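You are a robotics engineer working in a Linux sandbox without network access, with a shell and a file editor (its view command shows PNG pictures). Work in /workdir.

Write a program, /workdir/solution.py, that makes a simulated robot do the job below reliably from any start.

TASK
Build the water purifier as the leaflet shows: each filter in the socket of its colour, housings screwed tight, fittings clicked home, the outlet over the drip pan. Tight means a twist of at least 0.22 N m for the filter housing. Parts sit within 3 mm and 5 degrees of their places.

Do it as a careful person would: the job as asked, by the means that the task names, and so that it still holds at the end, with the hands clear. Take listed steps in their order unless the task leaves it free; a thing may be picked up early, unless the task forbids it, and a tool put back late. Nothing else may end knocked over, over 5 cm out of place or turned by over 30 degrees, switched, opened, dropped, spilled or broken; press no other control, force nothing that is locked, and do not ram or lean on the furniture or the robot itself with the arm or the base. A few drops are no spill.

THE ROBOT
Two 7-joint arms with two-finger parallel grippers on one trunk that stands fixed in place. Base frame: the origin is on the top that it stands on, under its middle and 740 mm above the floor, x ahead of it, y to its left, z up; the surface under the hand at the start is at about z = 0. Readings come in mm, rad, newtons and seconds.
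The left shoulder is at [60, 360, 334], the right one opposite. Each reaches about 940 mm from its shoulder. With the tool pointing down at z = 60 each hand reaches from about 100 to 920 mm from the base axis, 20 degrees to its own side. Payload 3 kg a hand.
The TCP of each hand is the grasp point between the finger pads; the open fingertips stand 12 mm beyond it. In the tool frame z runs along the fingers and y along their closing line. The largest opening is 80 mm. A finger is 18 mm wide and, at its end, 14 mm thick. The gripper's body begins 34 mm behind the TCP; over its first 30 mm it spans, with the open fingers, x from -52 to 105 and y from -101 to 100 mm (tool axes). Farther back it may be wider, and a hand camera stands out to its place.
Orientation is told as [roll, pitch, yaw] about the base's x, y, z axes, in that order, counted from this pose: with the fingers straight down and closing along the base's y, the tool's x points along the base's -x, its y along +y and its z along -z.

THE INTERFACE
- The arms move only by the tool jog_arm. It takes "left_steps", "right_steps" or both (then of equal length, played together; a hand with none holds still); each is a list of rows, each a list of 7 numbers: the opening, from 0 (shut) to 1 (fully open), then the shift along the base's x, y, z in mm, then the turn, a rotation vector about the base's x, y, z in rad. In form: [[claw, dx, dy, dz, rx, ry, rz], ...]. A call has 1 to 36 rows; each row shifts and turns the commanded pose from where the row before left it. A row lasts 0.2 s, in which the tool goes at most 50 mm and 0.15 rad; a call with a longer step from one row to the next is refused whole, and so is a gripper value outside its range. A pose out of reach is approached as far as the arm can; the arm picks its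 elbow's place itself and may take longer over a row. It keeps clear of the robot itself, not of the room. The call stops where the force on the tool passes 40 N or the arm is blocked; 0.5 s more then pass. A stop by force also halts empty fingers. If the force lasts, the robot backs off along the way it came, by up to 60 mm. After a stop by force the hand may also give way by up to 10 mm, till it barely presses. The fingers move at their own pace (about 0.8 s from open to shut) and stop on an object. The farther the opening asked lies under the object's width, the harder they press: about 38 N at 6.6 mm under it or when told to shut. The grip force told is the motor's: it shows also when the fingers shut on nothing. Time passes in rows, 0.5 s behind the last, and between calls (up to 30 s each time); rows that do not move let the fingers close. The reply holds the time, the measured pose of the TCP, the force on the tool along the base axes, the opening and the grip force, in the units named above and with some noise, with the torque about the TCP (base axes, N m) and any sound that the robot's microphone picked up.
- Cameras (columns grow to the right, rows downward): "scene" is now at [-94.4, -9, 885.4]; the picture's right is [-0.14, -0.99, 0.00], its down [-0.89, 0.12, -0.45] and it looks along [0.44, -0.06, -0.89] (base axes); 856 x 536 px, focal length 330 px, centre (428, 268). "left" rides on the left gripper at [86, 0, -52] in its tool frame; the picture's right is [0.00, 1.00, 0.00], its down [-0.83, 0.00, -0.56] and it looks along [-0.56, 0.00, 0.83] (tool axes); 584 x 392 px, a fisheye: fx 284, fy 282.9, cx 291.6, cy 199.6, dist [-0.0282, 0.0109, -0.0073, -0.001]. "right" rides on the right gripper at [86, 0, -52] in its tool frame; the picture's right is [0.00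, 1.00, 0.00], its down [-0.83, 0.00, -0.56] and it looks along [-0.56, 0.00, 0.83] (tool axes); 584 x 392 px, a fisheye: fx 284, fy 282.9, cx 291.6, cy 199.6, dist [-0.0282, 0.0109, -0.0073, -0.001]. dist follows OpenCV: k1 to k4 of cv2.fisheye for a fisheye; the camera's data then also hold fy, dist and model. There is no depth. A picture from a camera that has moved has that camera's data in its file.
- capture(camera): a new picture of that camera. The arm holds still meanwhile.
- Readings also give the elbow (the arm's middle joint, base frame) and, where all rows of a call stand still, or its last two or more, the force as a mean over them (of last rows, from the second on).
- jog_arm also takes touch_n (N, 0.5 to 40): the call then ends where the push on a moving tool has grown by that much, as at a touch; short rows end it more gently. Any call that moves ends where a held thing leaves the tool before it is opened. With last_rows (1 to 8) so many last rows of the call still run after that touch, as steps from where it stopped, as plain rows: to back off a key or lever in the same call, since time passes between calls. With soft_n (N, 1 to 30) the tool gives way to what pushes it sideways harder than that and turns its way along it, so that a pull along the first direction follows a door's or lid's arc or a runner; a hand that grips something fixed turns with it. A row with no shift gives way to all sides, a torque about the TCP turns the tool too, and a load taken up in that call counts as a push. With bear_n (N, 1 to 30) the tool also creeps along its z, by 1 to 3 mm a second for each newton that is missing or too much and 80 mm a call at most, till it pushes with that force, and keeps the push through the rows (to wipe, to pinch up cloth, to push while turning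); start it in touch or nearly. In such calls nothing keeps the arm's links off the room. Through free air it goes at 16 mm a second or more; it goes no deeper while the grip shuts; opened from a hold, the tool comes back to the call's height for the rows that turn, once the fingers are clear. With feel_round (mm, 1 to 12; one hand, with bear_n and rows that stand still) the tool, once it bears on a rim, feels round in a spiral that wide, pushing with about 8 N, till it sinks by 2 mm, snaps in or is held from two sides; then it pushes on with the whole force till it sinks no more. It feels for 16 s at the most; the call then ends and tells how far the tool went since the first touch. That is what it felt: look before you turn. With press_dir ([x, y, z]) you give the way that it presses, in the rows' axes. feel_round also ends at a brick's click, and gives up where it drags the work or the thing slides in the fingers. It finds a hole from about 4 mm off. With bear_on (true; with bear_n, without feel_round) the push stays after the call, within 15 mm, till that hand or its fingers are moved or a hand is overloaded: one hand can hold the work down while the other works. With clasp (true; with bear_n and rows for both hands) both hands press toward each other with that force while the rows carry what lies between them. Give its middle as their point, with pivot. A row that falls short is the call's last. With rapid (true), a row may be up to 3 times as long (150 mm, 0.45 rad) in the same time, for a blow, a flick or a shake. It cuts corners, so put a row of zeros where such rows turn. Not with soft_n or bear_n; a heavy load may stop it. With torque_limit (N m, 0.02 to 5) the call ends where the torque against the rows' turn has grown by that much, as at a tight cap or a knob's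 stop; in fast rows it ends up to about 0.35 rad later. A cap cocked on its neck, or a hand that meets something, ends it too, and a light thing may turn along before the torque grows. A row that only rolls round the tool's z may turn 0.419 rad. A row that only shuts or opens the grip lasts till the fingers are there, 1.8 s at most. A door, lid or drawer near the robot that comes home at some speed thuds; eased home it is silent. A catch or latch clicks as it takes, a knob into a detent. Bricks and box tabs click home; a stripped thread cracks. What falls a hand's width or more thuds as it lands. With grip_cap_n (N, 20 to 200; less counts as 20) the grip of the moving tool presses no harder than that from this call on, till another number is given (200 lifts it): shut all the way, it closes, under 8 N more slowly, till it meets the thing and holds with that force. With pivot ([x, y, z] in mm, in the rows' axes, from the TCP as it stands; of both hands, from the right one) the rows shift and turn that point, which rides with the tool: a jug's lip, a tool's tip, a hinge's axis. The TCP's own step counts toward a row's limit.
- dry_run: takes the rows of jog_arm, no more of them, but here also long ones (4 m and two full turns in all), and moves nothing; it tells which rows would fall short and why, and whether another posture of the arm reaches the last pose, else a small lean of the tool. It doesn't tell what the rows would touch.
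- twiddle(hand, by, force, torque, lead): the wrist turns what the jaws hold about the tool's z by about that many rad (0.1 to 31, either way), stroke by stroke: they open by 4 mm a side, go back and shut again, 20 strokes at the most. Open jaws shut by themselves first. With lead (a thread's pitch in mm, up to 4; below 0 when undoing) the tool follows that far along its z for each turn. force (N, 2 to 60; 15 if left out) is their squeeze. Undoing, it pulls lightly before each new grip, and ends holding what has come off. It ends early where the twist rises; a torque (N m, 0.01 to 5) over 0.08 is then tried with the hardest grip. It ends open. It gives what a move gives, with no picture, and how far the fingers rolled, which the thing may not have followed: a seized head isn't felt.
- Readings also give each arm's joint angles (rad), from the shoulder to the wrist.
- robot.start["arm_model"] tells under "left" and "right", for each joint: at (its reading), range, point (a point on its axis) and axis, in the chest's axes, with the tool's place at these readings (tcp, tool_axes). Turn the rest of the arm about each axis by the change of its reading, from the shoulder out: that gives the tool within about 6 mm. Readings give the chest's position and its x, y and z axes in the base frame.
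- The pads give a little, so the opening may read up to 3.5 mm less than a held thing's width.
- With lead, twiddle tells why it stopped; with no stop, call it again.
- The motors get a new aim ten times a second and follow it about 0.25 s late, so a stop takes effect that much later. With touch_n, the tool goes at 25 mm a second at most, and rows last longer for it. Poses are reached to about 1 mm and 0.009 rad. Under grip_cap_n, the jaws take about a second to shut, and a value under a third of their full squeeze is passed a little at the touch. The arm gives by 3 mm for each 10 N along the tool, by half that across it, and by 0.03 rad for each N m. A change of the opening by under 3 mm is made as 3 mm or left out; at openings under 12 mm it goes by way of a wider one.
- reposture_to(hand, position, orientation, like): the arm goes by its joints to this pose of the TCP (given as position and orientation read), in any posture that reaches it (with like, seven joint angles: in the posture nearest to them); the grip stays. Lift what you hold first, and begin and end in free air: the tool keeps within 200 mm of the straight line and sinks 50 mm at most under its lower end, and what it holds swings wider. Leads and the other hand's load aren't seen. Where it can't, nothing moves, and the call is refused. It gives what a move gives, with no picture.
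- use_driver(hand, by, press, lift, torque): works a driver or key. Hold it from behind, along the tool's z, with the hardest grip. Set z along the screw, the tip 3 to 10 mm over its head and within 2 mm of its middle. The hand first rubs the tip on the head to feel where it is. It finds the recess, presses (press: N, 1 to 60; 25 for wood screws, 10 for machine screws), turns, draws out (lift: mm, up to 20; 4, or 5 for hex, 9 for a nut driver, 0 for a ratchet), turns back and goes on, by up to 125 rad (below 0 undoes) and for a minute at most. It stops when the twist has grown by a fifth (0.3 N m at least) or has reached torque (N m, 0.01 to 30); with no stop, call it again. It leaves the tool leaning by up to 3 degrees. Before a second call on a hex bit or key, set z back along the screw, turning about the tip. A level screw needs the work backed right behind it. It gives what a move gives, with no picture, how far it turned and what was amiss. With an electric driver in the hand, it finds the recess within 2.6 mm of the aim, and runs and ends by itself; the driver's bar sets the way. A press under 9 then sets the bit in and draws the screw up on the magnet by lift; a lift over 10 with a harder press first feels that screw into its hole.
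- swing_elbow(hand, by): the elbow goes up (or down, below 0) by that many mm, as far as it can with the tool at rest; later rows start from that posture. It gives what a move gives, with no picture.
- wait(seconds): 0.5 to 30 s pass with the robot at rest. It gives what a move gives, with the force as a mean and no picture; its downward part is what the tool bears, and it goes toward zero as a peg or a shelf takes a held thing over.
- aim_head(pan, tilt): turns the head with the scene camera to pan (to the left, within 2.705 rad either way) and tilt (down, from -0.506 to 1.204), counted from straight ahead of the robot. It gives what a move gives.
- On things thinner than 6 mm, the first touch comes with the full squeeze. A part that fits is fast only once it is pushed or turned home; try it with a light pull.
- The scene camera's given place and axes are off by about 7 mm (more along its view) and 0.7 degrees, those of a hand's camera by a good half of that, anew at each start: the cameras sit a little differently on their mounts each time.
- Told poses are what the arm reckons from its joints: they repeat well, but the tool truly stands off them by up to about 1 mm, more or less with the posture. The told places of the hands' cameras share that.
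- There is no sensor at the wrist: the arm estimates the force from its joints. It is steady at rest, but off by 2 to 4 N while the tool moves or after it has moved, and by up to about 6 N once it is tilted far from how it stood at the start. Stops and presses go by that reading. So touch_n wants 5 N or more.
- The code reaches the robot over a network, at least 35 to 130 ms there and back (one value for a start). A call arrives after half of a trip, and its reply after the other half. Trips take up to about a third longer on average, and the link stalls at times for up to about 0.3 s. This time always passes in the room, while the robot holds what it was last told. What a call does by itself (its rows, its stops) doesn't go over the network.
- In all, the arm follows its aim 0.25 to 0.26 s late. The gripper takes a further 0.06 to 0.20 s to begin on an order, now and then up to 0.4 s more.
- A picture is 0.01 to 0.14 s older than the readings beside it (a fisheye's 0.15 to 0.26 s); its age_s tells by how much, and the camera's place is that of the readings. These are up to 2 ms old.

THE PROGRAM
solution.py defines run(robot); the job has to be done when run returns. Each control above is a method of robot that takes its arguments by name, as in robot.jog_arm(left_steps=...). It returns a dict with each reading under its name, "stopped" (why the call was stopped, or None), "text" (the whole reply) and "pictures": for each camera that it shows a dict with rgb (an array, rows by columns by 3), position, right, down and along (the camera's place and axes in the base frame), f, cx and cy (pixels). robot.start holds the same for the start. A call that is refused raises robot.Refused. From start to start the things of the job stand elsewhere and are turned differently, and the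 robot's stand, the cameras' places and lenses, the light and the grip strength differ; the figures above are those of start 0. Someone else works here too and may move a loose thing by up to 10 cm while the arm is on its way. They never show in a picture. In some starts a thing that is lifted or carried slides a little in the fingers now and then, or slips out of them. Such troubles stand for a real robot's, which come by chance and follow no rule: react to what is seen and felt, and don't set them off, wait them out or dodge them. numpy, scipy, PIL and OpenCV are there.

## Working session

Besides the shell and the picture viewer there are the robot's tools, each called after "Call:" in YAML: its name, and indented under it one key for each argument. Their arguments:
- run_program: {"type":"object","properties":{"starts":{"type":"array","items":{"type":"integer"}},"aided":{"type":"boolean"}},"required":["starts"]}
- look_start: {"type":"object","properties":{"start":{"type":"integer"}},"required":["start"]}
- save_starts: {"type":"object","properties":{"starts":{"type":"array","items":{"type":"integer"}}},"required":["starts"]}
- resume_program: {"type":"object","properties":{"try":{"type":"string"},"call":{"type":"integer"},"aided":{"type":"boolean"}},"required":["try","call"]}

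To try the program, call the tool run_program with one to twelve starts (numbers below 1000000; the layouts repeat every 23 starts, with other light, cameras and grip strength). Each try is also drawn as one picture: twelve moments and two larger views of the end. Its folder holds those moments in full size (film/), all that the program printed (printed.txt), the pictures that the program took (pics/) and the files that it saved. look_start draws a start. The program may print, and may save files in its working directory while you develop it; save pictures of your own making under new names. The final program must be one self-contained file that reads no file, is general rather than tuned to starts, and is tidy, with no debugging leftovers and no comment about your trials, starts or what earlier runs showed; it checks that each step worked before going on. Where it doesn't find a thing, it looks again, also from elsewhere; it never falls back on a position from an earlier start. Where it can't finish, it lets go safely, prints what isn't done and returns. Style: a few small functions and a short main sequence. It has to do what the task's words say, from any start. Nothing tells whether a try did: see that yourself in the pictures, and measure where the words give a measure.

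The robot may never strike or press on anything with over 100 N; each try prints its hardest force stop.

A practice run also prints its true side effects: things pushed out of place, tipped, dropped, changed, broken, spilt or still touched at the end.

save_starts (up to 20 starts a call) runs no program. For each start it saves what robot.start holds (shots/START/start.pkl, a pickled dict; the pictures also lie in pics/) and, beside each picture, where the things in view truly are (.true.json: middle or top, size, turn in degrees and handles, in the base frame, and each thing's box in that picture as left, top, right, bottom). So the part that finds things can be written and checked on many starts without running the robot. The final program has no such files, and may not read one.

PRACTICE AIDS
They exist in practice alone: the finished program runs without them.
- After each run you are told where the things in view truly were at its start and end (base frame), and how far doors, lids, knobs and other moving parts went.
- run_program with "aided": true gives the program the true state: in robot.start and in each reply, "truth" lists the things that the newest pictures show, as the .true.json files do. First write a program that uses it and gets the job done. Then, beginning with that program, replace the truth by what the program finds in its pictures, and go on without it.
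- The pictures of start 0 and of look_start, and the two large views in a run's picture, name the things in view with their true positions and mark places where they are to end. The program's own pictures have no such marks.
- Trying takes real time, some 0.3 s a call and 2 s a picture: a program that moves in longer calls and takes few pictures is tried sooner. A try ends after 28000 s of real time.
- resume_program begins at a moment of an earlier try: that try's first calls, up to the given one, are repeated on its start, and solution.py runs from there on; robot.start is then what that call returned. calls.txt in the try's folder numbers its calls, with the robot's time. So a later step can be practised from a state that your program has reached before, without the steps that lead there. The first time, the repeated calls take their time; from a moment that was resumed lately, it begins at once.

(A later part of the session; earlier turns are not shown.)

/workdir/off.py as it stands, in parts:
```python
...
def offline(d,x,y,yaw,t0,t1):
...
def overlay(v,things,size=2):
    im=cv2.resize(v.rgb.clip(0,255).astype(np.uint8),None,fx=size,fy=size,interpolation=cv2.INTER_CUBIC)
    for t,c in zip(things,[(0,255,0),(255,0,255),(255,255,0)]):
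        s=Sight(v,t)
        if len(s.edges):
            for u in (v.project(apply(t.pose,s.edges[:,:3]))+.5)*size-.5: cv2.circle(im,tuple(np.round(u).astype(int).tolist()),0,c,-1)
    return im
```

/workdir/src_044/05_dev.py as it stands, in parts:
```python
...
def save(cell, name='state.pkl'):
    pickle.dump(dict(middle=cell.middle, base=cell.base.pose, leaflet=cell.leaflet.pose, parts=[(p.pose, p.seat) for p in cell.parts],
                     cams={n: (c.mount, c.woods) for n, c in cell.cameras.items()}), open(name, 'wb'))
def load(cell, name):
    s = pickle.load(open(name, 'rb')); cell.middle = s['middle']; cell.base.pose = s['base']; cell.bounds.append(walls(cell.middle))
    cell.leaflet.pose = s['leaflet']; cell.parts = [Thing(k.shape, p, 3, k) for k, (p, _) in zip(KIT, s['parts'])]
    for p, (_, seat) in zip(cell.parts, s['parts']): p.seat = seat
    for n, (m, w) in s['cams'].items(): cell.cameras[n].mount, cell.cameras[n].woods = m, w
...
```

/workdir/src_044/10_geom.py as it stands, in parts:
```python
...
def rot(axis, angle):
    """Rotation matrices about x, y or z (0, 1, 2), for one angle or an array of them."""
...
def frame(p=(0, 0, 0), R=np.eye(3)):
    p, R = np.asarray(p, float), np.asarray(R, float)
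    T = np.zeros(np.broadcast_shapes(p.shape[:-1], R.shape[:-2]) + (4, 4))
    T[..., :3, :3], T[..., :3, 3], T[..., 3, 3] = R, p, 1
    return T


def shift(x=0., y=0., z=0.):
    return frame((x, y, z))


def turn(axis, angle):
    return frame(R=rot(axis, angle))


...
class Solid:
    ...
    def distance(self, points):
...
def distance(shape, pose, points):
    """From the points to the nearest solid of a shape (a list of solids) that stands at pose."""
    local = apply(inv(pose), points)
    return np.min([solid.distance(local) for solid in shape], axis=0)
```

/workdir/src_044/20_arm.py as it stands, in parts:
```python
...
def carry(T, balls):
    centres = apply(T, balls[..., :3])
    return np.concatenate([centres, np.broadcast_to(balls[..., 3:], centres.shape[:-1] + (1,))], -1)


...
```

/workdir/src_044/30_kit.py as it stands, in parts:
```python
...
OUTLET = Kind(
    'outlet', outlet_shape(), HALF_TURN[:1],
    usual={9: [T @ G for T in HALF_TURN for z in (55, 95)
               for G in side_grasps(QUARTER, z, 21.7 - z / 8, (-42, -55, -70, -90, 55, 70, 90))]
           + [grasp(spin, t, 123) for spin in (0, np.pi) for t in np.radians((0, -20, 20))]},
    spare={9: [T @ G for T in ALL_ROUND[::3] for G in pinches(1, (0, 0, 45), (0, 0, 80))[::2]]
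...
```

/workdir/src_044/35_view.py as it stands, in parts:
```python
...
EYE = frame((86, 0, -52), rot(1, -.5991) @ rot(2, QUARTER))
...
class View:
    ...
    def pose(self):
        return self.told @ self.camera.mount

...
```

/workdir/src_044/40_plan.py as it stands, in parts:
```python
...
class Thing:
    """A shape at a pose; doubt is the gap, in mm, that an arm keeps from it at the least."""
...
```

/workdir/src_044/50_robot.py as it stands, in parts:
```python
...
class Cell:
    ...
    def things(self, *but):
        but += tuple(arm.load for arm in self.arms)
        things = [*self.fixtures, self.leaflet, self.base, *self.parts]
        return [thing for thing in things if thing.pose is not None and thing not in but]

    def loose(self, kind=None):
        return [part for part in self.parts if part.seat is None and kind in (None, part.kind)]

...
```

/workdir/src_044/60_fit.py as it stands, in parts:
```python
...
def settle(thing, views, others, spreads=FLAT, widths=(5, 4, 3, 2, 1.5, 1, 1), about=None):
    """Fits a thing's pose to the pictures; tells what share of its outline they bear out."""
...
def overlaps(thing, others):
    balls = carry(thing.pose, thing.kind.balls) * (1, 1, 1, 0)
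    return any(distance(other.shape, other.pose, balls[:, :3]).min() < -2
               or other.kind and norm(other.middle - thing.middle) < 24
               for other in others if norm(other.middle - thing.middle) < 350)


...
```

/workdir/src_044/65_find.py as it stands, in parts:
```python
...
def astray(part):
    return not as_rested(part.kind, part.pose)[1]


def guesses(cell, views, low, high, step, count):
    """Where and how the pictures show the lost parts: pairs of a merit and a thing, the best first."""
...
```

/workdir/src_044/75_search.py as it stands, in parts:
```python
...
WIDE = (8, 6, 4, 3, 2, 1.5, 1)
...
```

```bash
cd /workdir; cat runs/045_start211/printed.txt; echo ----; cat off.py; echo ----; cat t90.py; ls runs/045_start211; sed -n 540,845p solution.py
```

```text
Trouble with the step "housing 3": the housing does not screw tight.
Trouble with the step "outlet": the outlet is not where it was.
Trouble with the step "outlet": no way to move the outlet.
Trouble with the step "outlet": the outlet is not where it was left.
Trouble with the step "outlet": no way to move the outlet.
Trouble with the step "outlet": the outlet is not where it was left.
Trouble with the step "outlet": no way to move the outlet.
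Trouble with the step "outlet": the outlet is not where it was left.
Trouble with the step "outlet": no outlet is to be seen.
Trouble with the step "outlet": no way to move the outlet.
Trouble with the step "outlet": the outlet is not where it was left.
Trouble with the step "outlet": no way to move the outlet.
Trouble with the step "outlet": the outlet is not where it was left.
----
"""offline cell from a final run's pictures"""
import sys
_a=sys.argv[:]; sys.argv=sys.argv[:1]; exec(open('/workdir/meas.py').read()); sys.argv=_a
class R:
    start={f'{s}_finger_gap':24. for s in MIRROR}|{'time':0}
def timed(d):
    T=[float(l.split()[1]) for l in open(d+'/calls.txt') if 'capture' in l]
    F=sorted(glob.glob(d+'/pics/*.png'),key=lambda f:(int(f.split('/')[-1].split('_')[0]),f))[-len(T):]
    return list(zip(T,F))
def offline(d,x,y,yaw,t0,t1):
    cell=Cell(R); cams=cell.cameras; TF=timed(d)
    j=json.load(open(TF[0][1][:-4]+'.json')); j['rgb']=np.array(Image.open(TF[0][1]).convert('RGB'))
    cell.middle=find_table(View(j,cams['scene'],np.zeros((0,4))))
    V0=[view(f,cams) for _,f in TF[1:19]]
    B=cell.base; B.pose=shift(x,y)@turn(2,np.radians(yaw)); calibrate(cell,V0[10:]+nearest_views(V0[:10],B.middle,6)); find_leaflet(cell,V0)
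    for s,p in zip(leaflet_steps(SEATS),sorted(cell.parts,key=lambda p:[s.kind for s in leaflet_steps(SEATS)].index(p.kind))):
        if s.kind is not OUTLET: p.seat=s.seat
    cell.move_base(shift(x,y)@turn(2,np.radians(yaw)))
    V={int(t):view(f,cams) for t,f in TF if t0<=t<=t1}
    g,s=sight_base(cell,nearest_views(list(V.values()),B.middle,6),B.pose); cell.move_base(g.pose); return cell,V
def overlay(v,things,size=2):
    im=cv2.resize(v.rgb.clip(0,255).astype(np.uint8),None,fx=size,fy=size,interpolation=cv2.INTER_CUBIC)
    for t,c in zip(things,[(0,255,0),(255,0,255),(255,255,0)]):
        s=Sight(v,t)
        if len(s.edges):
            for u in (v.project(apply(t.pose,s.edges[:,:3]))+.5)*size-.5: cv2.circle(im,tuple(np.round(u).astype(int).tolist()),0,c,-1)
    return im
----
from off import *
cell,V=offline('runs/045_start211',328,245,-89.6,1590,1900); print(cell.middle,list(V))
W=[V[t] for t in (1646,1657,1667,1671)]
for t in (1618,1646,1657,1667,1671,1698): print(t,V[t].pose[:3,3],V[t].pose[:3,2])
best=[]
for x in range(330,440,12):
  for y in range(-130,-30,12):
    g=Thing(OUTLET.shape[:2],shift(x,y),0); best.append((settle(g,W,[],widths=(5,3,2,1)),g.pose[:2,3]))
c=max(best,key=lambda b:b[0]); print(c); res=[]
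for T in ALL_ROUND:
    g=Thing(OUTLET.shape,shift(*c[1])@T,0,OUTLET); res.append((settle(g,W,[],widths=WIDE),g.pose))
print(np.round([r[0] for r in res],2)); s,P=max(res,key=lambda r:r[0]); print(p6(P)); np.save('P211.npy',P)
g=Thing(OUTLET.shape,P,0,OUTLET)
for t in (1618,1646,1657,1667,1671,1698):
    h=Thing(OUTLET.shape,P,0,OUTLET); print(t,'%.2f'%settle(h,[V[t]],cell.things(),widths=WIDE),p6(inv(P)@h.pose))
ims=[overlay(V[t],[g],1) for t in (1618,1646,1657,1667,1671,1698)]
Image.fromarray(np.vstack([np.hstack(ims[:3]),np.hstack(ims[3:])])).save('v/a.png')
place=g.middle*(1,1,0)
for m,q in guesses(cell,W,place[:2]-120,place[:2]+120,3,20)[:6]: print('%.2f'%m,np.round(q.info,2),p6(q.pose))
sp=Space(cell,W,place[:2]-120,place[:2]+120,3); print('true score',sp.scorer(OUTLET)[0](P[None]@frame(OUTLET.middle)))
calls.txt
film
film.png
pics
printed.txt
solution.py
class Thing:
    """A shape at a pose; doubt is the gap, in mm, that an arm keeps from it at the least."""

    def __init__(self, shape, pose, doubt, kind=None):
        self.shape, self.pose, self.doubt, self.kind = shape, pose, doubt, kind
        self.seat, self.last, self.failed, self.seen = None, None, [], 0.

    @property
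    def middle(self):
        return self.pose[:3, 3] + (self.pose[:3, :3] @ self.kind.middle if self.kind else 0)


class Clutter:
    """Things and balls to keep clear of."""

    def __init__(self, things, balls=(), reach=4):
        blocks = [(thing.pose @ solid.at, solid.half, solid.profile is not None, solid.bore, 0, thing.doubt)
                  for thing in things for solid in thing.shape]
        blocks += [(frame(ball[:3]), np.zeros(3), False, 0, ball[3], 15) for ball in balls]
        poses, self.half, self.turned, self.bore, self.radius, self.doubt = map(np.array, zip(*blocks))
        self.inverse, self.centre = inv(poses)[:, :3], poses[:, :3, 3]
        self.reach = norm(self.half, axis=1) + self.radius + reach * self.doubt

    def room(self, balls):
        """The gap round each ball, counted in doubts, up to four."""
        flat = balls.reshape(-1, 4)
        i, j = np.nonzero(cdist(flat[:, :3], self.centre) - flat[:, 3:] < self.reach)
        p = np.einsum('nij,nj->ni', self.inverse[j], np.c_[flat[i, :3], np.ones(len(i))])
        turned = self.turned[j]
        p[turned, 0], p[turned, 1] = np.hypot(p[turned, 0], p[turned, 1]), 0
        d = np.abs(p) - self.half[j]
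        d[:, 0] = np.where(self.bore[j] > 0, np.maximum(d[:, 0], self.bore[j] - p[:, 0]), d[:, 0])
        gap = norm(np.maximum(d, 0), axis=1) + np.minimum(d.max(1), 0) - self.radius[j] - flat[i, 3]
        room = np.full(len(flat), 4.)
        np.minimum.at(room, i, gap / self.doubt[j])
        return room.reshape(balls.shape[:-1])


def arm_room(side, clutter, q, in_hand):
    """The least room that postures leave to the clutter and to the arm itself."""
    balls = arm_balls(side, q, in_hand)
    coarse = balls[6][..., ::2, :]
    shoulder = ball_gap(np.concatenate(balls[4:6] + [coarse], -2), np.concatenate(balls[:2], -2))
    forearm = ball_gap(coarse, np.concatenate(balls[2:4] + [balls[4][..., :3, :]], -2))
    return np.minimum(clutter.room(np.concatenate(balls[1:], -2)).min(-1), np.minimum(shoulder - 25, forearm) / 6)


def rate(side, clutter, tools, hands, hover=HOVER):
    """For each tool pose, the cost and the posture of the best way to come down on it; inf where there is none."""
    costs, best = np.full(len(tools), np.inf), np.zeros((len(tools), 7))
    hands = np.broadcast_to(hands, (len(tools), *hands.shape[-2:]))
    if len(tools) > 300:
        halves = [rate(side, clutter, *half, hover) for half in zip(np.array_split(tools, 2), np.array_split(hands, 2))]
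        return [np.concatenate(both) for both in zip(*halves)]
    room = clutter.room(carry(tools, hands))
    k = np.flatnonzero(room.min(1) > 1)
    for lift in (.2, .5, 1):
        room[k] = np.minimum(room[k], clutter.room(carry(shift(z=lift * hover) @ tools[k], hands[k])))
        k = k[room[k].min(1) > 1]
    q, index = postures(side, tools[k])
    index = k[index]
    order = np.lexsort((strain(q), index))
    rank = np.arange(len(order)) - np.searchsorted(index[order], index[order])
    order = order[np.isin(rank, (0, 2, 5, 9, 14, 20, 28)) | (len(order) < 300)]
    if len(order):
        q, index = q[order], index[order]
        above, reached = follow(side, q, shift(z=hover) @ tools[index])
        links = np.minimum(arm_room(side, clutter, q, hands[index, ::9] - (0, 0, 0, 8)),
                           arm_room(side, clutter, above, hands[index]))
        cost = (np.maximum(strain(q), strain(above)) + 2 * ((above - q) ** 2).sum(1) + .3 * (4 - links) ** 2
                + .5 * (4 - np.sort(room[index], 1)[:, :12].mean(1)) ** 2 + 2 * (2 - room[index].min(1)).clip(0) ** 2)
        cost[~reached | (links < 1)] = np.inf
        order = np.argsort(-cost)
        costs[index[order]], best[index[order]] = cost[order], q[order]
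    return costs, best


def route(side, clutter, start, goal, in_hand):
    """Postures that lead from start to goal with room to spare, found by growing a tree from either end."""
    random = np.random.default_rng()
    for spare, easing in ((18, 20), (8, 20), (0, 20), (0, 400)):
        balls = in_hand + (0, 0, 0, spare)
        ends = arm_room(side, clutter, np.array([start, goal]), balls)

        def roomy(q):
            away = norm((q[:, None] - [start, goal]) * SWEEP, axis=-1)
            wanted = np.minimum(2, (ends - .1 + np.maximum(0, away - 25) / easing).min(1))
            return (arm_room(side, clutter, q, balls) > wanted).all()

        def clear(a, b):
            q = np.linspace(a, b, int(norm((b - a) * SWEEP) / 14) + 2)
            return all(roomy(q[k::4]) for k in range(min(4, len(q))))

        if clear(start, goal):
            return [goal]
        trees = [[start]], [[goal]]
        for attempt in range(300):
            tip = trees[attempt % 2][random.integers(len(trees[attempt % 2]))][-1]
            if attempt % 5 > 2:
                via = follow(side, tip, frame(random.normal((0, 0, 80), 60)) @ link_frames(side, tip)[1])[0]
            elif attempt % 5 and not spare:
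                via = tip + random.random() * (random.normal(0, .4, 7) + .3 * (PARKED - tip))
            else:
                near = start + random.random() * (goal - start) + random.normal(0, .25 + attempt / 250, 7)
                via = near + random.random() * .4 * (PARKED - near)
            via = np.clip(via, LIMITS[0] + .1, LIMITS[1] - .1)
            links, tool = link_frames(side, via)
            if spare and (tool[0, 3] < 0 or links[3][2, 3] < 480) or not roomy(via[None]):
                continue
            joined = []
            for tree in trees:
                branch = min(tree, key=lambda path: norm((path[-1] - via) * SWEEP))
                if clear(branch[-1], via):
                    tree.append(branch + [via])
                    joined.append(tree[-1])
            if len(joined) == 2:
                path, short = joined[0] + joined[1][-2::-1], [start]
                while len(path) > 1:
                    path = path[next((k for k in range(len(path) - 1, 1, -1) if clear(path[0], path[k])), 1):]
                    short.append(path[0])
                return short[1:]
    raise NoWay(f'no free way for the {side} arm')


# ---------------------------------------------------------------- the robot

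class Arm:
    """One arm; load is the part in its fingers, held that part's pose in the tool frame, hold its arm and grasp."""

    def __init__(self, cell, side):
        self.cell, self.side = cell, side
        self.opening = min(80., self.gap)
        self.load = self.held = self.hold = None

    def read(self, name):
        return np.array(self.cell.reading[f'{self.side}_{name}'], float)

    @property
    def gap(self):
        return float(self.read('finger_gap'))

    @property
    def joints(self):
        return self.read('joint angles')

    @property
    def tool(self):
        return frame(self.read('position'), Rotation.from_euler('xyz', self.read('orientation')).as_matrix()) @ DOWN

    def in_hand(self):
        hand = hand_balls(self.gap)
        return np.vstack([hand, carry(self.held, self.load.kind.balls)]) if self.load else hand

    def clutter(self, things=None, now=False):
        """The things to keep clear of, with the other arm where it is now or else where it parks."""
        other = next(arm for arm in self.cell.arms if arm is not self)
        balls = np.vstack(arm_balls(other.side, other.joints if now else PARKED, np.array([(0, 0, -65, 115.)])))
        return Clutter(self.cell.bounds + (self.cell.things() if things is None else things), balls)

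    def play(self, rows, **options):
        """Plays rows of shift and turn; tells why they were stopped, if they were."""
        rows = [[self.opening / 80, *map(float, row)] for row in rows]
        return self.cell.call('jog_arm', **{self.side + '_steps': rows}, **options)['stopped']

    def way_to(self, goal):
        return np.r_[(goal - self.tool)[:3, 3], rotvec(goal @ inv(self.tool))]

    def jog(self, goal, step=20., **options):
        """Goes straight toward a tool pose close by; tells why it was stopped, if it was."""
        way = self.way_to(goal)
        count = min(36, int(max(norm(way[:3]) / step, norm(way[3:]) / .1)) + 1)
        return self.play([way / count] * count, **options)

    def check_at(self, goal):
        if norm(self.way_to(goal) * (1, 1, 1, 60, 60, 60)) > 4:
            raise Trouble(f'the {self.side} hand did not get to its place')

    def go(self, goal, **options):
        """Goes straight to a tool pose close by, and makes sure that it got there."""
        if stopped := self.jog(goal, **options):
            raise Trouble(f'the {self.side} hand was hindered: {stopped}')
        self.check_at(goal)

    def grip(self, opening, **options):
        self.opening = float(opening)
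        self.play([np.zeros(6)], **options)

    def press(self, force):
        self.play([np.zeros(6)] * 5, bear_n=force, press_dir=[0, 0, -1])

    def shove(self, force):
        """Goes slowly down till it pushes with a force; unlike a press, it does not plunge when the work yields."""
        missing = max(5, force - self.read('force')[2])
        self.jog(shift(z=-4 - missing / 3) @ self.tool, step=.7, touch_n=missing)

    def swing(self, q, depth=0):
        """Goes straight by the joints to a posture, in pieces that the robot accepts; tells whether it got there."""
        start = self.joints
        path = link_frames(self.side, np.linspace(start, q, 9))[1]
        sag = min(path[0, 2, 3], path[-1, 2, 3]) - path[:, 2, 3].min()
        bulge = norm(path[:, :3, 3] - np.linspace(path[0, :3, 3], path[-1, :3, 3], 9), axis=1).max()
        if sag < 25 and bulge < 100:
            angles = Rotation.from_matrix((path[-1] @ DOWN)[:3, :3]).as_euler('xyz')
            with contextlib.suppress(self.cell.robot.Refused):
                if stopped := self.cell.call('reposture_to', hand=self.side, position=path[-1, :3, 3].tolist(),
                                             orientation=angles.tolist(), like=q.tolist())['stopped']:
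                    raise Trouble(f'the {self.side} arm was hindered: {stopped}')
                return np.abs(self.joints - q).max() < .25
        if depth < 3:
            return self.swing((start + q) / 2, depth + 1) and self.swing(q, depth + 1)
        self.go(path[-1], touch_n=15)
        return True

    def travel(self, q):
        """Goes round the clutter to a posture, and plans anew where the arm takes another one on the way."""
        for _ in range(4):
            if np.abs(q - self.joints).max() < .01 or all(
                    map(self.swing, route(self.side, self.clutter(now=True), self.joints, q, self.in_hand()))):
                return
        self.check_at(link_frames(self.side, q)[1])

    def reach(self, goal):
        """Goes through free air to a tool pose close by, keeping its posture."""
        for _ in range(3):
            q, reached = follow(self.side, self.joints, goal)
            if reached and self.swing(q):
                return
        self.go(goal, touch_n=15)

    def sink(self, goal):
        """Goes down between things to a tool pose: first gently, then exactly."""
        if not self.jog(goal, touch_n=8):
            self.reach(goal)
        self.check_at(goal)


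class Cell:
    """The robot and what is known of the things round it."""

    def __init__(self, robot):
        self.robot, self.reading, self.heard = robot, robot.start, ''
        self.arms = [Arm(self, side) for side in MIRROR]
        self.cameras = {name: Camera() for name in (*MIRROR, 'scene')}
        self.bounds = [Thing([box(WOOD, (-1500, -1500, -50), (1500, 1500, 0), step=5000)], np.eye(4), 1.5),
                       Thing([box(DARK, (-1500, -110, 800), (-50, 110, 1000), step=5000),
                              box(DARK, (-1500, -30, 0), (-60, 30, 1500), step=5000)], np.eye(4), 10),
                       *(Thing([lathe(WHITE, [(103, 0), (103, 200)])], shift(60, y), 2) for y in (-360, 360))]
        self.fixtures, self.parts = robot_fixtures(), [Thing(kind.shape, None, 3, kind) for kind in KIT]
        self.base, self.leaflet = Thing(BASE, None, 1.5), Thing(LEAFLET, None, 6)
        self.active, self.middle, self.leads, self.searched = self.arms[0], None, [], []

    def call(self, name, **arguments):
        self.reading = getattr(self.robot, name)(**arguments)
        self.heard += ''.join(line for line in self.reading['text'].splitlines() if line.startswith('heard'))
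        for arm in self.arms:
            if arm.load and arm.gap < max(1, arm.load.kind.widths[arm.hold[1]] - 6):
                part, arm.load, part.pose = arm.load, None, arm.tool @ arm.held
                self.lose(part)
                raise Trouble(f'the {part.kind.name} slipped out of the fingers')
        return self.reading

    def look(self, name):
        self.call('wait', seconds=.5)
        balls = np.vstack([np.vstack(arm_balls(arm.side, arm.joints, hand_balls(arm.gap))) for arm in self.arms])
        reply = self.robot.capture(camera=name)
        return View(reply['pictures'][name], self.cameras[name], balls)

    def use(self, arm, q):
        """Takes an arm to a posture, with the other one out of its way."""
        for other in self.arms:
            if other is not arm:
                other.travel(PARKED)
        self.active = arm
        arm.travel(q)

    def things(self, *but):
        but += tuple(arm.load for arm in self.arms)
        things = [*self.fixtures, self.leaflet, self.base, *self.parts]
        return [thing for thing in things if thing.pose is not None and thing not in but]

    def loose(self, kind=None):
        return [part for part in self.parts if part.seat is None and kind in (None, part.kind)]

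    def lost(self):
        return [part for part in self.parts if part.pose is None]

    def lose(self, part):
        """Takes a part's pose as unknown, but keeps the last one as a lead for the search."""
        self.leads.append(part.middle * (1, 1, 0))
        part.pose, part.last = None, part.pose

    def move_base(self, pose):
        self.base.pose = pose
        for part in self.parts:
            if part.seat is not None:
                part.pose = pose @ part.seat


def robot_fixtures():
    """The arms' feet and the post that bears the head."""
    foot = [lathe(WHITE, [(74, 0), (74, 60)]), lathe(WHITE, [(64, 60), (64, 150)]),
            box(WHITE, (-155, -95, 0), (-20, 95, 100), step=50)]
    post = [lathe(DARK, [(52, 0), (52, 45)]), box(DARK, (-40, -30, 45), (85, 30, 95), step=50),
            *(rod(DARK, (-.1 * z, 0, z), (-.1 * z - 15, 0, z + 150), 30) for z in range(0, 900, 150))]
    return [Thing(post, np.eye(4), 6), *(Thing(foot, shift(60, y), 5) for y in (-360, 360))]
```

```bash
cd /workdir; awk '$2>1540 && $2<1730' runs/045_start211/calls.txt | cut -c1-260; cat seq.py; head -c 600 runs/045_start211/calls.txt
```

```text
772 1540.3 s jog_arm
773 1541.9 s jog_arm
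774 1543.0 s wait
775 1543.0 s capture
776 1544.8 s reposture_to
777 1545.9 s wait
778 1545.9 s capture
779 1548.3 s reposture_to
780 1549.3 s wait
781 1549.4 s capture
782 1552.4 s reposture_to
783 1553.5 s wait
784 1553.5 s capture
785 1556.1 s reposture_to
786 1557.2 s wait
787 1557.2 s capture
788 1569.5 s jog_arm
789 1572.5 s reposture_to
790 1574.4 s reposture_to
791 1576.2 s reposture_to
792 1578.4 s reposture_to
793 1580.6 s reposture_to
794 1581.7 s wait
795 1581.7 s capture
796 1584.6 s jog_arm
797 1585.3 s reposture_to
798 1587.4 s jog_arm
799 1588.2 s reposture_to
800 1589.3 s jog_arm
801 1590.7 s jog_arm
802 1593.5 s reposture_to
803 1597.9 s reposture_to
804 1599.0 s reposture_to
805 1600.0 s wait
806 1600.1 s capture
807 1601.2 s jog_arm
808 1603.3 s jog_arm
809 1604.3 s jog_arm
810 1605.9 s jog_arm
811 1606.9 s wait
812 1607.0 s capture
813 1608.7 s jog_arm
814 1611.3 s reposture_to
815 1613.9 s reposture_to
816 1615.8 s reposture_to
817 1617.6 s reposture_to
818 1618.7 s wait
819 1618.7 s capture
820 1619.8 s jog_arm
821 1621.4 s jog_arm
822 1623.4 s reposture_to
823 1624.5 s wait
824 1624.5 s capture
825 1625.9 s reposture_to
826 1627.0 s wait
827 1627.0 s capture
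828 1629.7 s reposture_to
829 1630.8 s wait
830 1630.8 s capture
831 1633.5 s reposture_to
832 1634.5 s wait
833 1634.6 s capture
834 1638.4 s reposture_to
835 1640.3 s reposture_to
836 1642.2 s reposture_to
837 1643.9 s reposture_to
838 1645.7 s reposture_to
839 1646.7 s wait
840 1646.8 s capture
841 1649.4 s reposture_to
842 1650.7 s reposture_to
843 1652.1 s reposture_to
844 1654.3 s reposture_to
845 1656.0 s reposture_to
846 1657.1 s wait
847 1657.2 s capture
848 1659.5 s reposture_to
849 1661.6 s reposture_to
850 1663.3 s reposture_to
851 1665.8 s reposture_to
852 1666.9 s wait
853 1667.0 s capture
854 1669.1 s reposture_to
855 1670.2 s reposture_to
856 1671.3 s wait
857 1671.3 s capture
858 1682.0 s reposture_to
859 1683.4 s reposture_to
860 1684.8 s reposture_to
861 1687.3 s reposture_to
862 1688.4 s wait
863 1688.4 s capture
864 1691.3 s reposture_to
865 1692.4 s wait
866 1692.4 s capture
867 1694.9 s reposture_to
868 1697.5 s reposture_to
869 1698.5 s wait
870 1698.6 s capture
871 1700.3 s reposture_to
872 1701.3 s wait
873 1701.4 s capture
874 1718.0 s reposture_to
875 1719.5 s reposture_to
876 1722.0 s reposture_to
877 1723.8 s reposture_to
878 1724.9 s wait
879 1725.0 s capture
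880 1727.4 s reposture_to
881 1728.5 s wait
882 1728.5 s capture
import sys,glob,json
from PIL import Image,ImageDraw
d,t0,t1,n=sys.argv[1],float(sys.argv[2]),float(sys.argv[3]),int(sys.argv[4])
T=[float(l.split()[1]) for l in open(d+'/calls.txt') if 'capture' in l]
F=sorted(glob.glob(d+'/pics/*.png'),key=lambda f:(int(f.split('/')[-1].split('_')[0]),f))[-len(T):]
S=[(t,f) for t,f in zip(T,F) if t0<=t<=t1]
print(' '.join('%d:%s%s'%(t,f.split('_')[-1][0],[round(x) for x in json.load(open(f[:-4]+'.json'))['position']]) for t,f in S).replace(', ',','))
if len(sys.argv)>5: S=[s for s in S if str(int(s[0])) in sys.argv[5:]]
S=S[::max(1,len(S)//n)][:n]; w,h=438,294
sheet=Image.new('RGB',(w*4,h*((len(S)+3)//4)))
for i,(t,f) in enumerate(S):
    im=Image.open(f).convert('RGB').resize((w,h)); ImageDraw.Draw(im).text((4,4),'%d %s'%(t,f.split('/')[-1]),fill='yellow'); sheet.paste(im,(w*(i%4),h*(i//4)))
sheet.save('v/a.png')
1 1.6 s jog_arm
2 3.2 s jog_arm
3 6.1 s reposture_to
4 7.8 s reposture_to
5 9.2 s aim_head
6 10.3 s wait
7 10.3 s capture
8 12.1 s reposture_to
9 13.2 s wait
10 13.2 s capture
11 14.6 s reposture_to
12 15.6 s wait
13 15.7 s capture
14 17.3 s reposture_to
15 18.4 s wait
16 18.4 s capture
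17 20.0 s reposture_to
18 21.0 s wait
19 21.1 s capture
20 23.4 s reposture_to
21 24.9 s reposture_to
22 26.6 s reposture_to
23 27.6 s wait
24 27.7 s capture
25 29.2 s reposture_to
26 30.2 s wait
27 30.3 s capture
28 33.0 s reposture_to
29 34.0 s wait
30 34.1 s capture
31 35.7 s reposture_to
32 36.8 s wait
33 3
```

```bash
cd /workdir; python3 seq.py runs/045_start211 1535 1635 12
```

```text
1535:r[180,118,147] 1543:r[181,118,192] 1545:r[214,180,310] 1549:r[327,114,310] 1553:r[458,245,310] 1557:r[327,375,310] 1581:l[477,682,205] 1600:l[479,-81,79] 1607:l[520,-82,102] 1618:r[415,-160,264] 1624:r[279,69,278] 1627:r[326,63,278] 1630:r[458,244,309] 1634:r[327,376,309]
```

View /workdir/v/a.png

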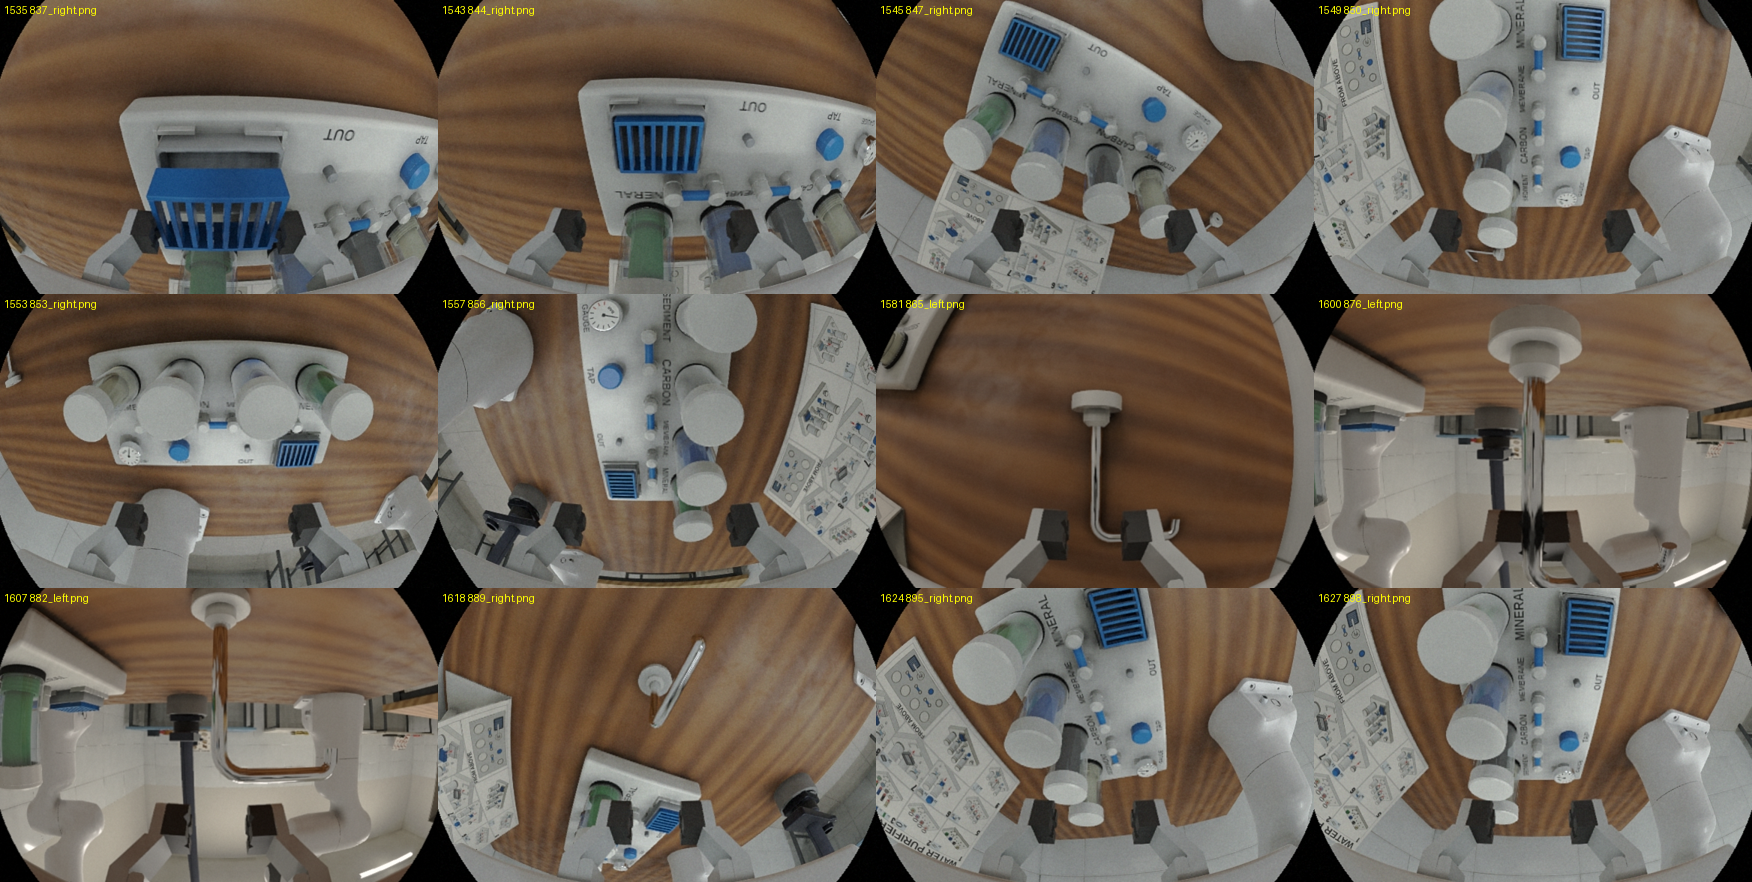

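```bash
cd /workdir; cat > t91.py <<'E'
from off import *
cell,V=offline('runs/045_start211',328,245,-89.6,1590,1700)
P=np.load('P211.npy'); print('true',p6(P))
print('tool at 1618', p6(V[1618].told@inv(EYE)), 'tool 1600',p6(V[1600].told@inv(EYE)))
yaw=np.arctan2(P[1,0],P[0,0]); Y=np.round(yaw/(np.pi/4))*np.pi/4
G=frame(P[:3,3],rot(2,Y)); 
part=cell.loose(OUTLET)[0]
ims=[]
for dx,dy in ((0,0),(2,0),(-2,0),(0,2),(0,-2)):
    g=Thing(OUTLET.shape,shift(dx,dy)@G,0,OUTLET); s=settle(g,[V[1607]],cell.things(),widths=WIDE); a=p6(g.pose); 
    if not ims: ims.append(overlay(V[1607],[g],1.5))
    h=Thing(OUTLET.shape,g.pose,0,OUTLET); s2=settle(h,[V[1618]],cell.things(),widths=WIDE)
    if len(ims)==1: ims.append(overlay(V[1618],[h,g],1.5))
    print('%.2f'%s,a,'%.2f'%s2,p6(h.pose))
Image.fromarray(np.hstack(ims)).save('v/a.png')
E
python3 t91.py
```

```text
base [329.08 245.66   0.07  -0.    -0.05 -89.24] [array([ 0.74,  0.15, -2.89,  0.  , -0.05,  0.  ]), array([-0.23,  2.36, 12.23, -0.21, -0.01, -0.44])] [0.96 0.95 0.96 0.96 1.   0.99 0.97 0.96 0.95 0.99 0.91 0.98 0.91 0.68]
leaflet [0.73 0.73 0.26 0.73 0.36 0.73]
true [379.74 -81.87   0.35  -0.06   0.   -90.28]
tool at 1618 [378.37 -82.58 212.13 151.43 -96.79   0.05] tool 1600 [387.3  -81.65 119.34 159.71   0.49 -82.94]
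0.47 [379.01 -81.83   0.32  -0.01  -0.01 -88.15] 0.69 [379.35 -81.8    0.31  -0.03  -0.02 -90.17]
0.40 [379.05 -81.84   0.33  -0.01  -0.   -82.77] 0.69 [379.35 -81.8    0.33  -0.03  -0.02 -90.16]
0.46 [379.01 -81.83   0.31  -0.01  -0.01 -88.15] 0.69 [379.35 -81.8    0.31  -0.03  -0.02 -90.17]
0.47 [379.01 -81.83   0.32  -0.01  -0.01 -88.17] 0.69 [379.35 -81.8    0.31  -0.03  -0.02 -90.17]
0.39 [379.06 -81.84   0.34  -0.01  -0.01 -82.8 ] 0.69 [379.35 -81.81   0.33  -0.03  -0.02 -90.17]
```

View /workdir/v/a.png

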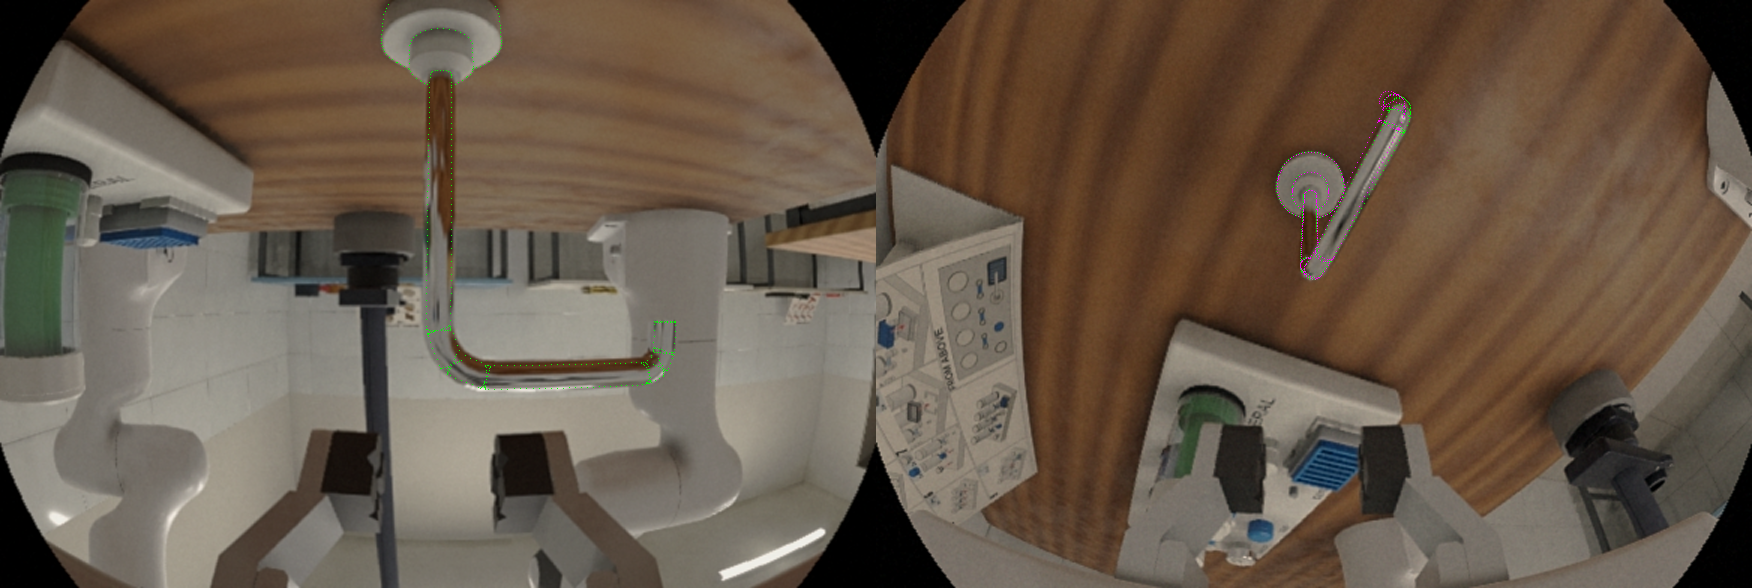

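```bash
cd /workdir; cat > t92.py <<'E'
from off import *
cell,V=offline('runs/045_start211',328,245,-89.6,1590,2400)
P=np.load('P211.npy')
for dy in (-10,-6.5,-5,-3,3,5,7,10):
    h=Thing(OUTLET.shape,shift(-1.3,-.7)@P@turn(2,np.radians(dy)),0,OUTLET); s2=settle(h,[V[1618]],cell.things(),widths=WIDE); print(dy,'%.2f'%s2,p6(h.pose))
for t,v in V.items():
    c=v.pose[:3,3]; a=v.pose[:3,2]; print(t,np.round(c).astype(int),np.round(c-a*c[2]/a[2]).astype(int)[:2],end=' | ')
E
python3 t92.py
```

```text
base [329.08 245.66   0.07  -0.    -0.05 -89.24] [array([ 0.74,  0.15, -2.89,  0.  , -0.05,  0.  ]), array([-0.23,  2.36, 12.23, -0.21, -0.01, -0.44])] [0.96 0.95 0.96 0.96 1.   0.99 0.97 0.96 0.95 0.99 0.91 0.98 0.91 0.68]
leaflet [0.73 0.73 0.26 0.73 0.36 0.73]
-10 0.69 [379.33 -81.82   0.35  -0.07  -0.02 -90.19]
-6.5 0.70 [379.32 -81.82   0.35  -0.07  -0.02 -90.2 ]
-5 0.70 [379.32 -81.82   0.35  -0.07  -0.02 -90.19]
-3 0.70 [379.32 -81.82   0.35  -0.08  -0.02 -90.2 ]
3 0.70 [379.31 -81.81   0.35  -0.07  -0.01 -90.2 ]
5 0.69 [379.31 -81.82   0.35  -0.07  -0.01 -90.2 ]
7 0.69 [379.31 -81.81   0.35  -0.07  -0.01 -90.2 ]
10 0.69 [379.3  -81.8    0.35  -0.07  -0.   -90.2 ]
1600 [467 -81  81] [-7588  -121] | 1607 [508 -82 104] [-10849    -39] | 1618 [ 415 -162  267] [338   2] | 1624 [278  68 280] [353 344] | 1627 [326  61 280] [326 347] | 1630 [459 244 312] [246 244] | 1634 [328 377 312] [327 164] | 1646 [ 294 -108  207] [ 438 -109] | 1657 [ 388 -215  218] [389 -66] | 1667 [415 -15 208] [ 379 -153] | 1671 [390 -13 208] [ 390 -156] | 1688 [ 225 -122  326] [442 -65] | 1692 [ 377 -241  326] [379 -17] | 1698 [432 118 281] [ 358 -162] | 1701 [378  66 316] [ 377 -153] | 1725 [291  99 314] [399 283] | 1728 [344  86 313] [344 298] | 1732 [451 191 313] [238 191] | 1736 [346 298 314] [347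  85] | 1756 [308 179 324] [419 371] | 1763 [355 116 309] [356 431] | 1767 [463 263 335] [234 263] | 1771 [357 370 334] [357 141] | 1785 [ 161 -175  434] [ 156 -196] | 1789 [ 390 -346  434] [ 542 -305] | 1792 [ 492 -141  434] [492  17] | 1799 [143  89 421] [221 -44] | 1801 [237 150 420] [219 160] | 1805 [546 193 429] [602 224] | 1807 [498 581 429] [531 637] | 1811 [164 618 420] [152 601] | 1814 [266 819 420] [247 829] | 1817 [517 747 429] [549 691] | 1846 [621 -73 247] [799 106] | 1856 [621  30 407] [819  31] | 1860 [646 -49 405] [689  -7] | 1863 [670 -67 406] [699 -16] | 1882 [588 423 244] [840 422] | 1887 [606 490 244] [824 365] | 1892 [617 424 412] [817 424] | 1897 [666 522 410] [696 467] | 1901 [620 451 412] [815 399] | 1919 [303  23 272] [396 184] | 1922 [356   9 272] [355 194] | 1926 [464 114 271] [278 113] | 1935 [273 163 261] [429  73] | 1979 [277 100 218] [352 229] | 1984 [330  85 218] [330 235] | 1992 [359 295 218] [321 151] | 1999 [331 298 218] [331 149] | 2021 [282  79 272] [355 349] | 2030 [326 112 312] [326 324] | 2034 [459 244 312] [247 243] | 2038 [328 377 312] [327 165] | 2046 [303  89 219] [341 233] | 2048 [330  85 218] [330 234] | 2053 [437 190 218] [289 191] | 2060 [331 339 193] [331 141] | 2079 [293  66 316] [347 274] | 2087 [329  51 327] [330 274] | 2091 [489 209 327] [266 209] | 2095 [331 369 326] [332 147] | 2114 [280 197 285] [330 386] | 2117 [307 193 285] [307 388] | 2121 [414 299 285] [220 299] | 2125 [309 406 285] [308 210] | 2139 [283 292 270] [329 470] | 2142 [310 247 244] [309 498] | 2153 [428 462 237] [217 339] | 2166 [208 423 270] [387 375] | 2181 [ 308 -374  434] [ 286 -371] | 2184 [ 375 -284  433] [ 532 -285] | 2192 [358  22 421] [515  22] | 2198 [128 -76 442] [186 -43] | 2203 [292 273 420] [272 273] | 2207 [424 203 422] [577 202] | 2210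 [398 435 421] [506 543] | 2213 [293 594 420] [278 580] | 2215 [115 728 422] [154 877] | 2222 [474 849 429] [520 802] | 2248 [247  35 273] [295 216] | 2250 [274  32 273] [274 219] | 2254 [382 137 274] [195 137] | 2258 [276 286 248] [276  29] | 2276 [266 104 262] [447 105] | 2285 [388   2 273] [340 182] | 2289 [468 104 274] [282 104] | 2299 [269 129 262] [443  82] | 2345 [272  76 218] [347 204] | 2349 [325  61 218] [326 209] | 2355 [432 166 219] [284 166] | 2360 [326 273 218] [327 124] | 2383 [283  79 272] [357 351] | 2392 [326 112 312] [328 325] | 2397 [459 244 312] [246 243] | 
```

```bash
cd /workdir; cat > t93.py <<'E'
from off import *
from multiprocessing import Pool
cell,V=offline('runs/045_start211',328,245,-89.6,1590,3300)
P=np.load('P211.npy'); T=list(V)
sets={(380,-82):[1646,1657,1667,1671],(346,192):[1725,1728,1732,1736],(357,263):[1756,1763,1767,1771],(819,31):[1846,1856,1860,1863],(817,424):[1882,1887,1892,1897,1901],
 (356,113):[1919,1922,1926,1935],(330,190):[1979,1984,1992,1999],(331,191):[2046,2048,2053,2060],(330,209):[2079,2087,2091,2095],(309,299):[2114,2117,2121,2125],(309,373):[2139,2142,2153,2166],(275,137):[2248,2250,2254,2258],(326,166):[2345,2349,2355,2360]}
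def job(k):
    place=np.array([*k,0.]); W=[V[t] for t in sets[k]]; out=[]
    for m,q in guesses(cell,W,place[:2]-120,place[:2]+120,3,20)[:3]:
        pts=carry(q.pose,OUTLET.balls)[:,:3]
        deep=min(distance(t.shape,t.pose,pts).min() for t in cell.things())
        out.append('%.2f %s astray %d seen %d deep %.1f overl %d mid %s up %.2f'%(m,np.round(q.info,2),astray(q),q.seen,deep,overlaps(q,cell.things(cell.base)),np.round(q.middle),q.pose[2,2]))
    return k,out
with Pool(4) as p:
    for k,out in p.imap(job,list(sets)):
        print(k); print('\n'.join('   '+o for o in out))
print([t for t in T if t>2400])
E
nproc; time python3 t93.py; tail -3 runs/045_start211/calls.txt
```

```text
2
base [329.08 245.66   0.07  -0.    -0.05 -89.24] [array([ 0.74,  0.15, -2.89,  0.  , -0.05,  0.  ]), array([-0.23,  2.36, 12.23, -0.21, -0.01, -0.44])] [0.96 0.95 0.96 0.96 1.   0.99 0.97 0.96 0.95 0.99 0.91 0.98 0.91 0.68]
leaflet [0.73 0.73 0.26 0.73 0.36 0.73]
(380, -82)
   0.82 [0.38 0.63] astray 0 seen 957 deep 115.9 overl 0 mid [ 380. -111.   65.] up 1.00
   0.47 [0.19 0.38] astray 1 seen 757 deep 33.6 overl 0 mid [383. -29.  45.] up 0.85
   0.46 [0.16 0.39] astray 1 seen 885 deep 117.8 overl 0 mid [380. -97.  72.] up 0.77
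(346, 192)
   0.60 [0.46 0.37] astray 1 seen 894 deep 1.5 overl 0 mid [332. 190.  91.] up -0.60
   0.52 [0.42 0.3 ] astray 1 seen 924 deep 4.3 overl 0 mid [325. 188.  90.] up -0.55
   0.49 [0.36 0.31] astray 1 seen 963 deep -3.8 overl 1 mid [333. 187. 108.] up -0.01
(357, 263)
   0.52 [0.35 0.34] astray 1 seen 814 deep 0.2 overl 0 mid [324. 315.  81.] up -0.38
   0.51 [0.37 0.32] astray 1 seen 627 deep -2.8 overl 1 mid [326. 333.  81.] up -0.20
   0.48 [0.35 0.31] astray 1 seen 654 deep 0.9 overl 0 mid [328. 312.  66.] up 0.34
(819, 31)
   0.55 [0.44 0.32] astray 1 seen 687 deep 2.8 overl 0 mid [758. 101.  35.] up -0.28
   0.51 [0.42 0.3 ] astray 1 seen 696 deep 0.9 overl 0 mid [753.  89.  50.] up 0.09
   0.50 [0.43 0.28] astray 1 seen 681 deep -0.5 overl 0 mid [754. 102.  33.] up -0.26
(817, 424)
   0.46 [0.31 0.3 ] astray 1 seen 612 deep 41.5 overl 0 mid [758. 444.  50.] up -0.83
   0.43 [0.27 0.29] astray 1 seen 656 deep 49.8 overl 0 mid [768. 461.  55.] up -0.91
   0.43 [0.3  0.28] astray 1 seen 464 deep 22.2 overl 0 mid [731. 412.  55.] up -0.79
(356, 113)
   0.48 [0.22 0.36] astray 1 seen 442 deep -6.7 overl 0 mid [327. 274.  77.] up -0.07
   0.46 [0.26 0.34] astray 1 seen 796 deep -5.9 overl 1 mid [321. 213.  81.] up -0.38
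   0.46 [0.29 0.32] astray 1 seen 655 deep -2.3 overl 1 mid [330. 182.  74.] up -0.26
(330, 190)
   0.46 [0.35 0.28] astray 1 seen 1001 deep -2.0 overl 1 mid [324. 198.  75.] up -0.27
   0.45 [0.3 0.3] astray 1 seen 590 deep -0.7 overl 0 mid [319.  77.  70.] up 0.09
   0.45 [0.28 0.31] astray 1 seen 534 deep -1.0 overl 0 mid [342. 248.  94.] up -0.78
(331, 191)
   0.46 [0.2  0.37] astray 1 seen 419 deep -0.6 overl 0 mid [323. 281.  93.] up -0.79
   0.44 [0.25 0.32] astray 1 seen 815 deep -3.6 overl 1 mid [338. 213.  78.] up -0.31
   0.44 [0.24 0.32] astray 1 seen 515 deep -0.5 overl 0 mid [335. 266.  91.] up -0.58
(330, 209)
   0.53 [0.38 0.34] astray 1 seen 806 deep -3.3 overl 1 mid [330. 186.  81.] up -0.39
   0.51 [0.31 0.35] astray 1 seen 692 deep -5.4 overl 1 mid [327. 178.  64.] up 0.48
   0.50 [0.28 0.36] astray 1 seen 540 deep -6.7 overl 1 mid [359. 172.  66.] up -0.39
(309, 299)
   0.58 [0.38 0.39] astray 1 seen 770 deep -7.1 overl 1 mid [335. 333.  73.] up -0.16
   0.50 [0.29 0.35] astray 1 seen 421 deep -2.1 overl 1 mid [332. 118.  84.] up 0.17
   0.49 [0.37 0.3 ] astray 1 seen 895 deep -0.9 overl 0 mid [326. 296.  91.] up -0.58
(309, 373)
   0.41 [0.16 0.33] astray 1 seen 634 deep 3.1 overl 0 mid [307. 271. 104.] up -0.77
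   0.37 [0.17 0.29] astray 1 seen 509 deep -5.0 overl 1 mid [323. 272.  76.] up 0.40
   0.37 [0.19 0.27] astray 1 seen 523 deep -4.8 overl 1 mid [326. 265. 135.] up 0.99
(275, 137)
   0.52 [0.26 0.39] astray 1 seen 567 deep -4.8 overl 0 mid [322. 282.  93.] up 0.19
   0.49 [0.3  0.34] astray 1 seen 551 deep -2.3 overl 1 mid [322. 282.  79.] up -0.17
   0.49 [0.33 0.33] astray 1 seen 776 deep -6.2 overl 1 mid [324. 187.  77.] up -0.41
(326, 166)
   0.58 [0.29 0.43] astray 1 seen 267 deep -4.6 overl 1 mid [256. 357.  50.] up 0.23
   0.52 [0.28 0.37] astray 1 seen 251 deep -1.5 overl 0 mid [256. 357.  58.] up 0.15
   0.47 [0.35 0.3 ] astray 1 seen 827 deep -7.0 overl 1 mid [324. 187.  79.] up -0.32
[2401, 2409, 2411, 2417, 2422, 2441, 2449, 2454, 2458, 2477, 2479, 2483, 2487, 2501, 2505, 2509, 2512, 2519, 2523, 2526, 2530, 2532, 2536, 2561, 2565, 2569, 2578, 2622, 2627, 2633, 2641, 2664, 2673, 2678, 2682, 2690, 2692, 2698, 2704, 2725, 2734, 2739, 2744, 2765, 2768, 2781, 2793, 2804, 2808, 2812, 2822, 2837, 2841, 2844, 2852, 2855, 2858, 2861, 2864, 2867, 2870, 2900, 2903, 2907, 2910, 2923, 2927, 2934, 2940, 2945, 2949, 2956, 2959, 2976, 2982, 2985, 2998, 3002, 3008, 3013, 3028, 3031, 3034, 3038, 3044, 3046, 3049, 3052, 3055, 3060, 3091, 3094, 3098, 3102, 3119, 3121, 3125, 3129, 3148, 3155, 3160, 3170, 3213, 3218, 3224, 3232, 3255, 3264, 3269, 3272, 3281, 3283, 3290, 3295]
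1946 3796.0 s reposture_to
1947 3797.3 s reposture_to
1948 3798.7 s reposture_to
real	1m10.975s
user	2m2.304s
sys	0m1.477s
```

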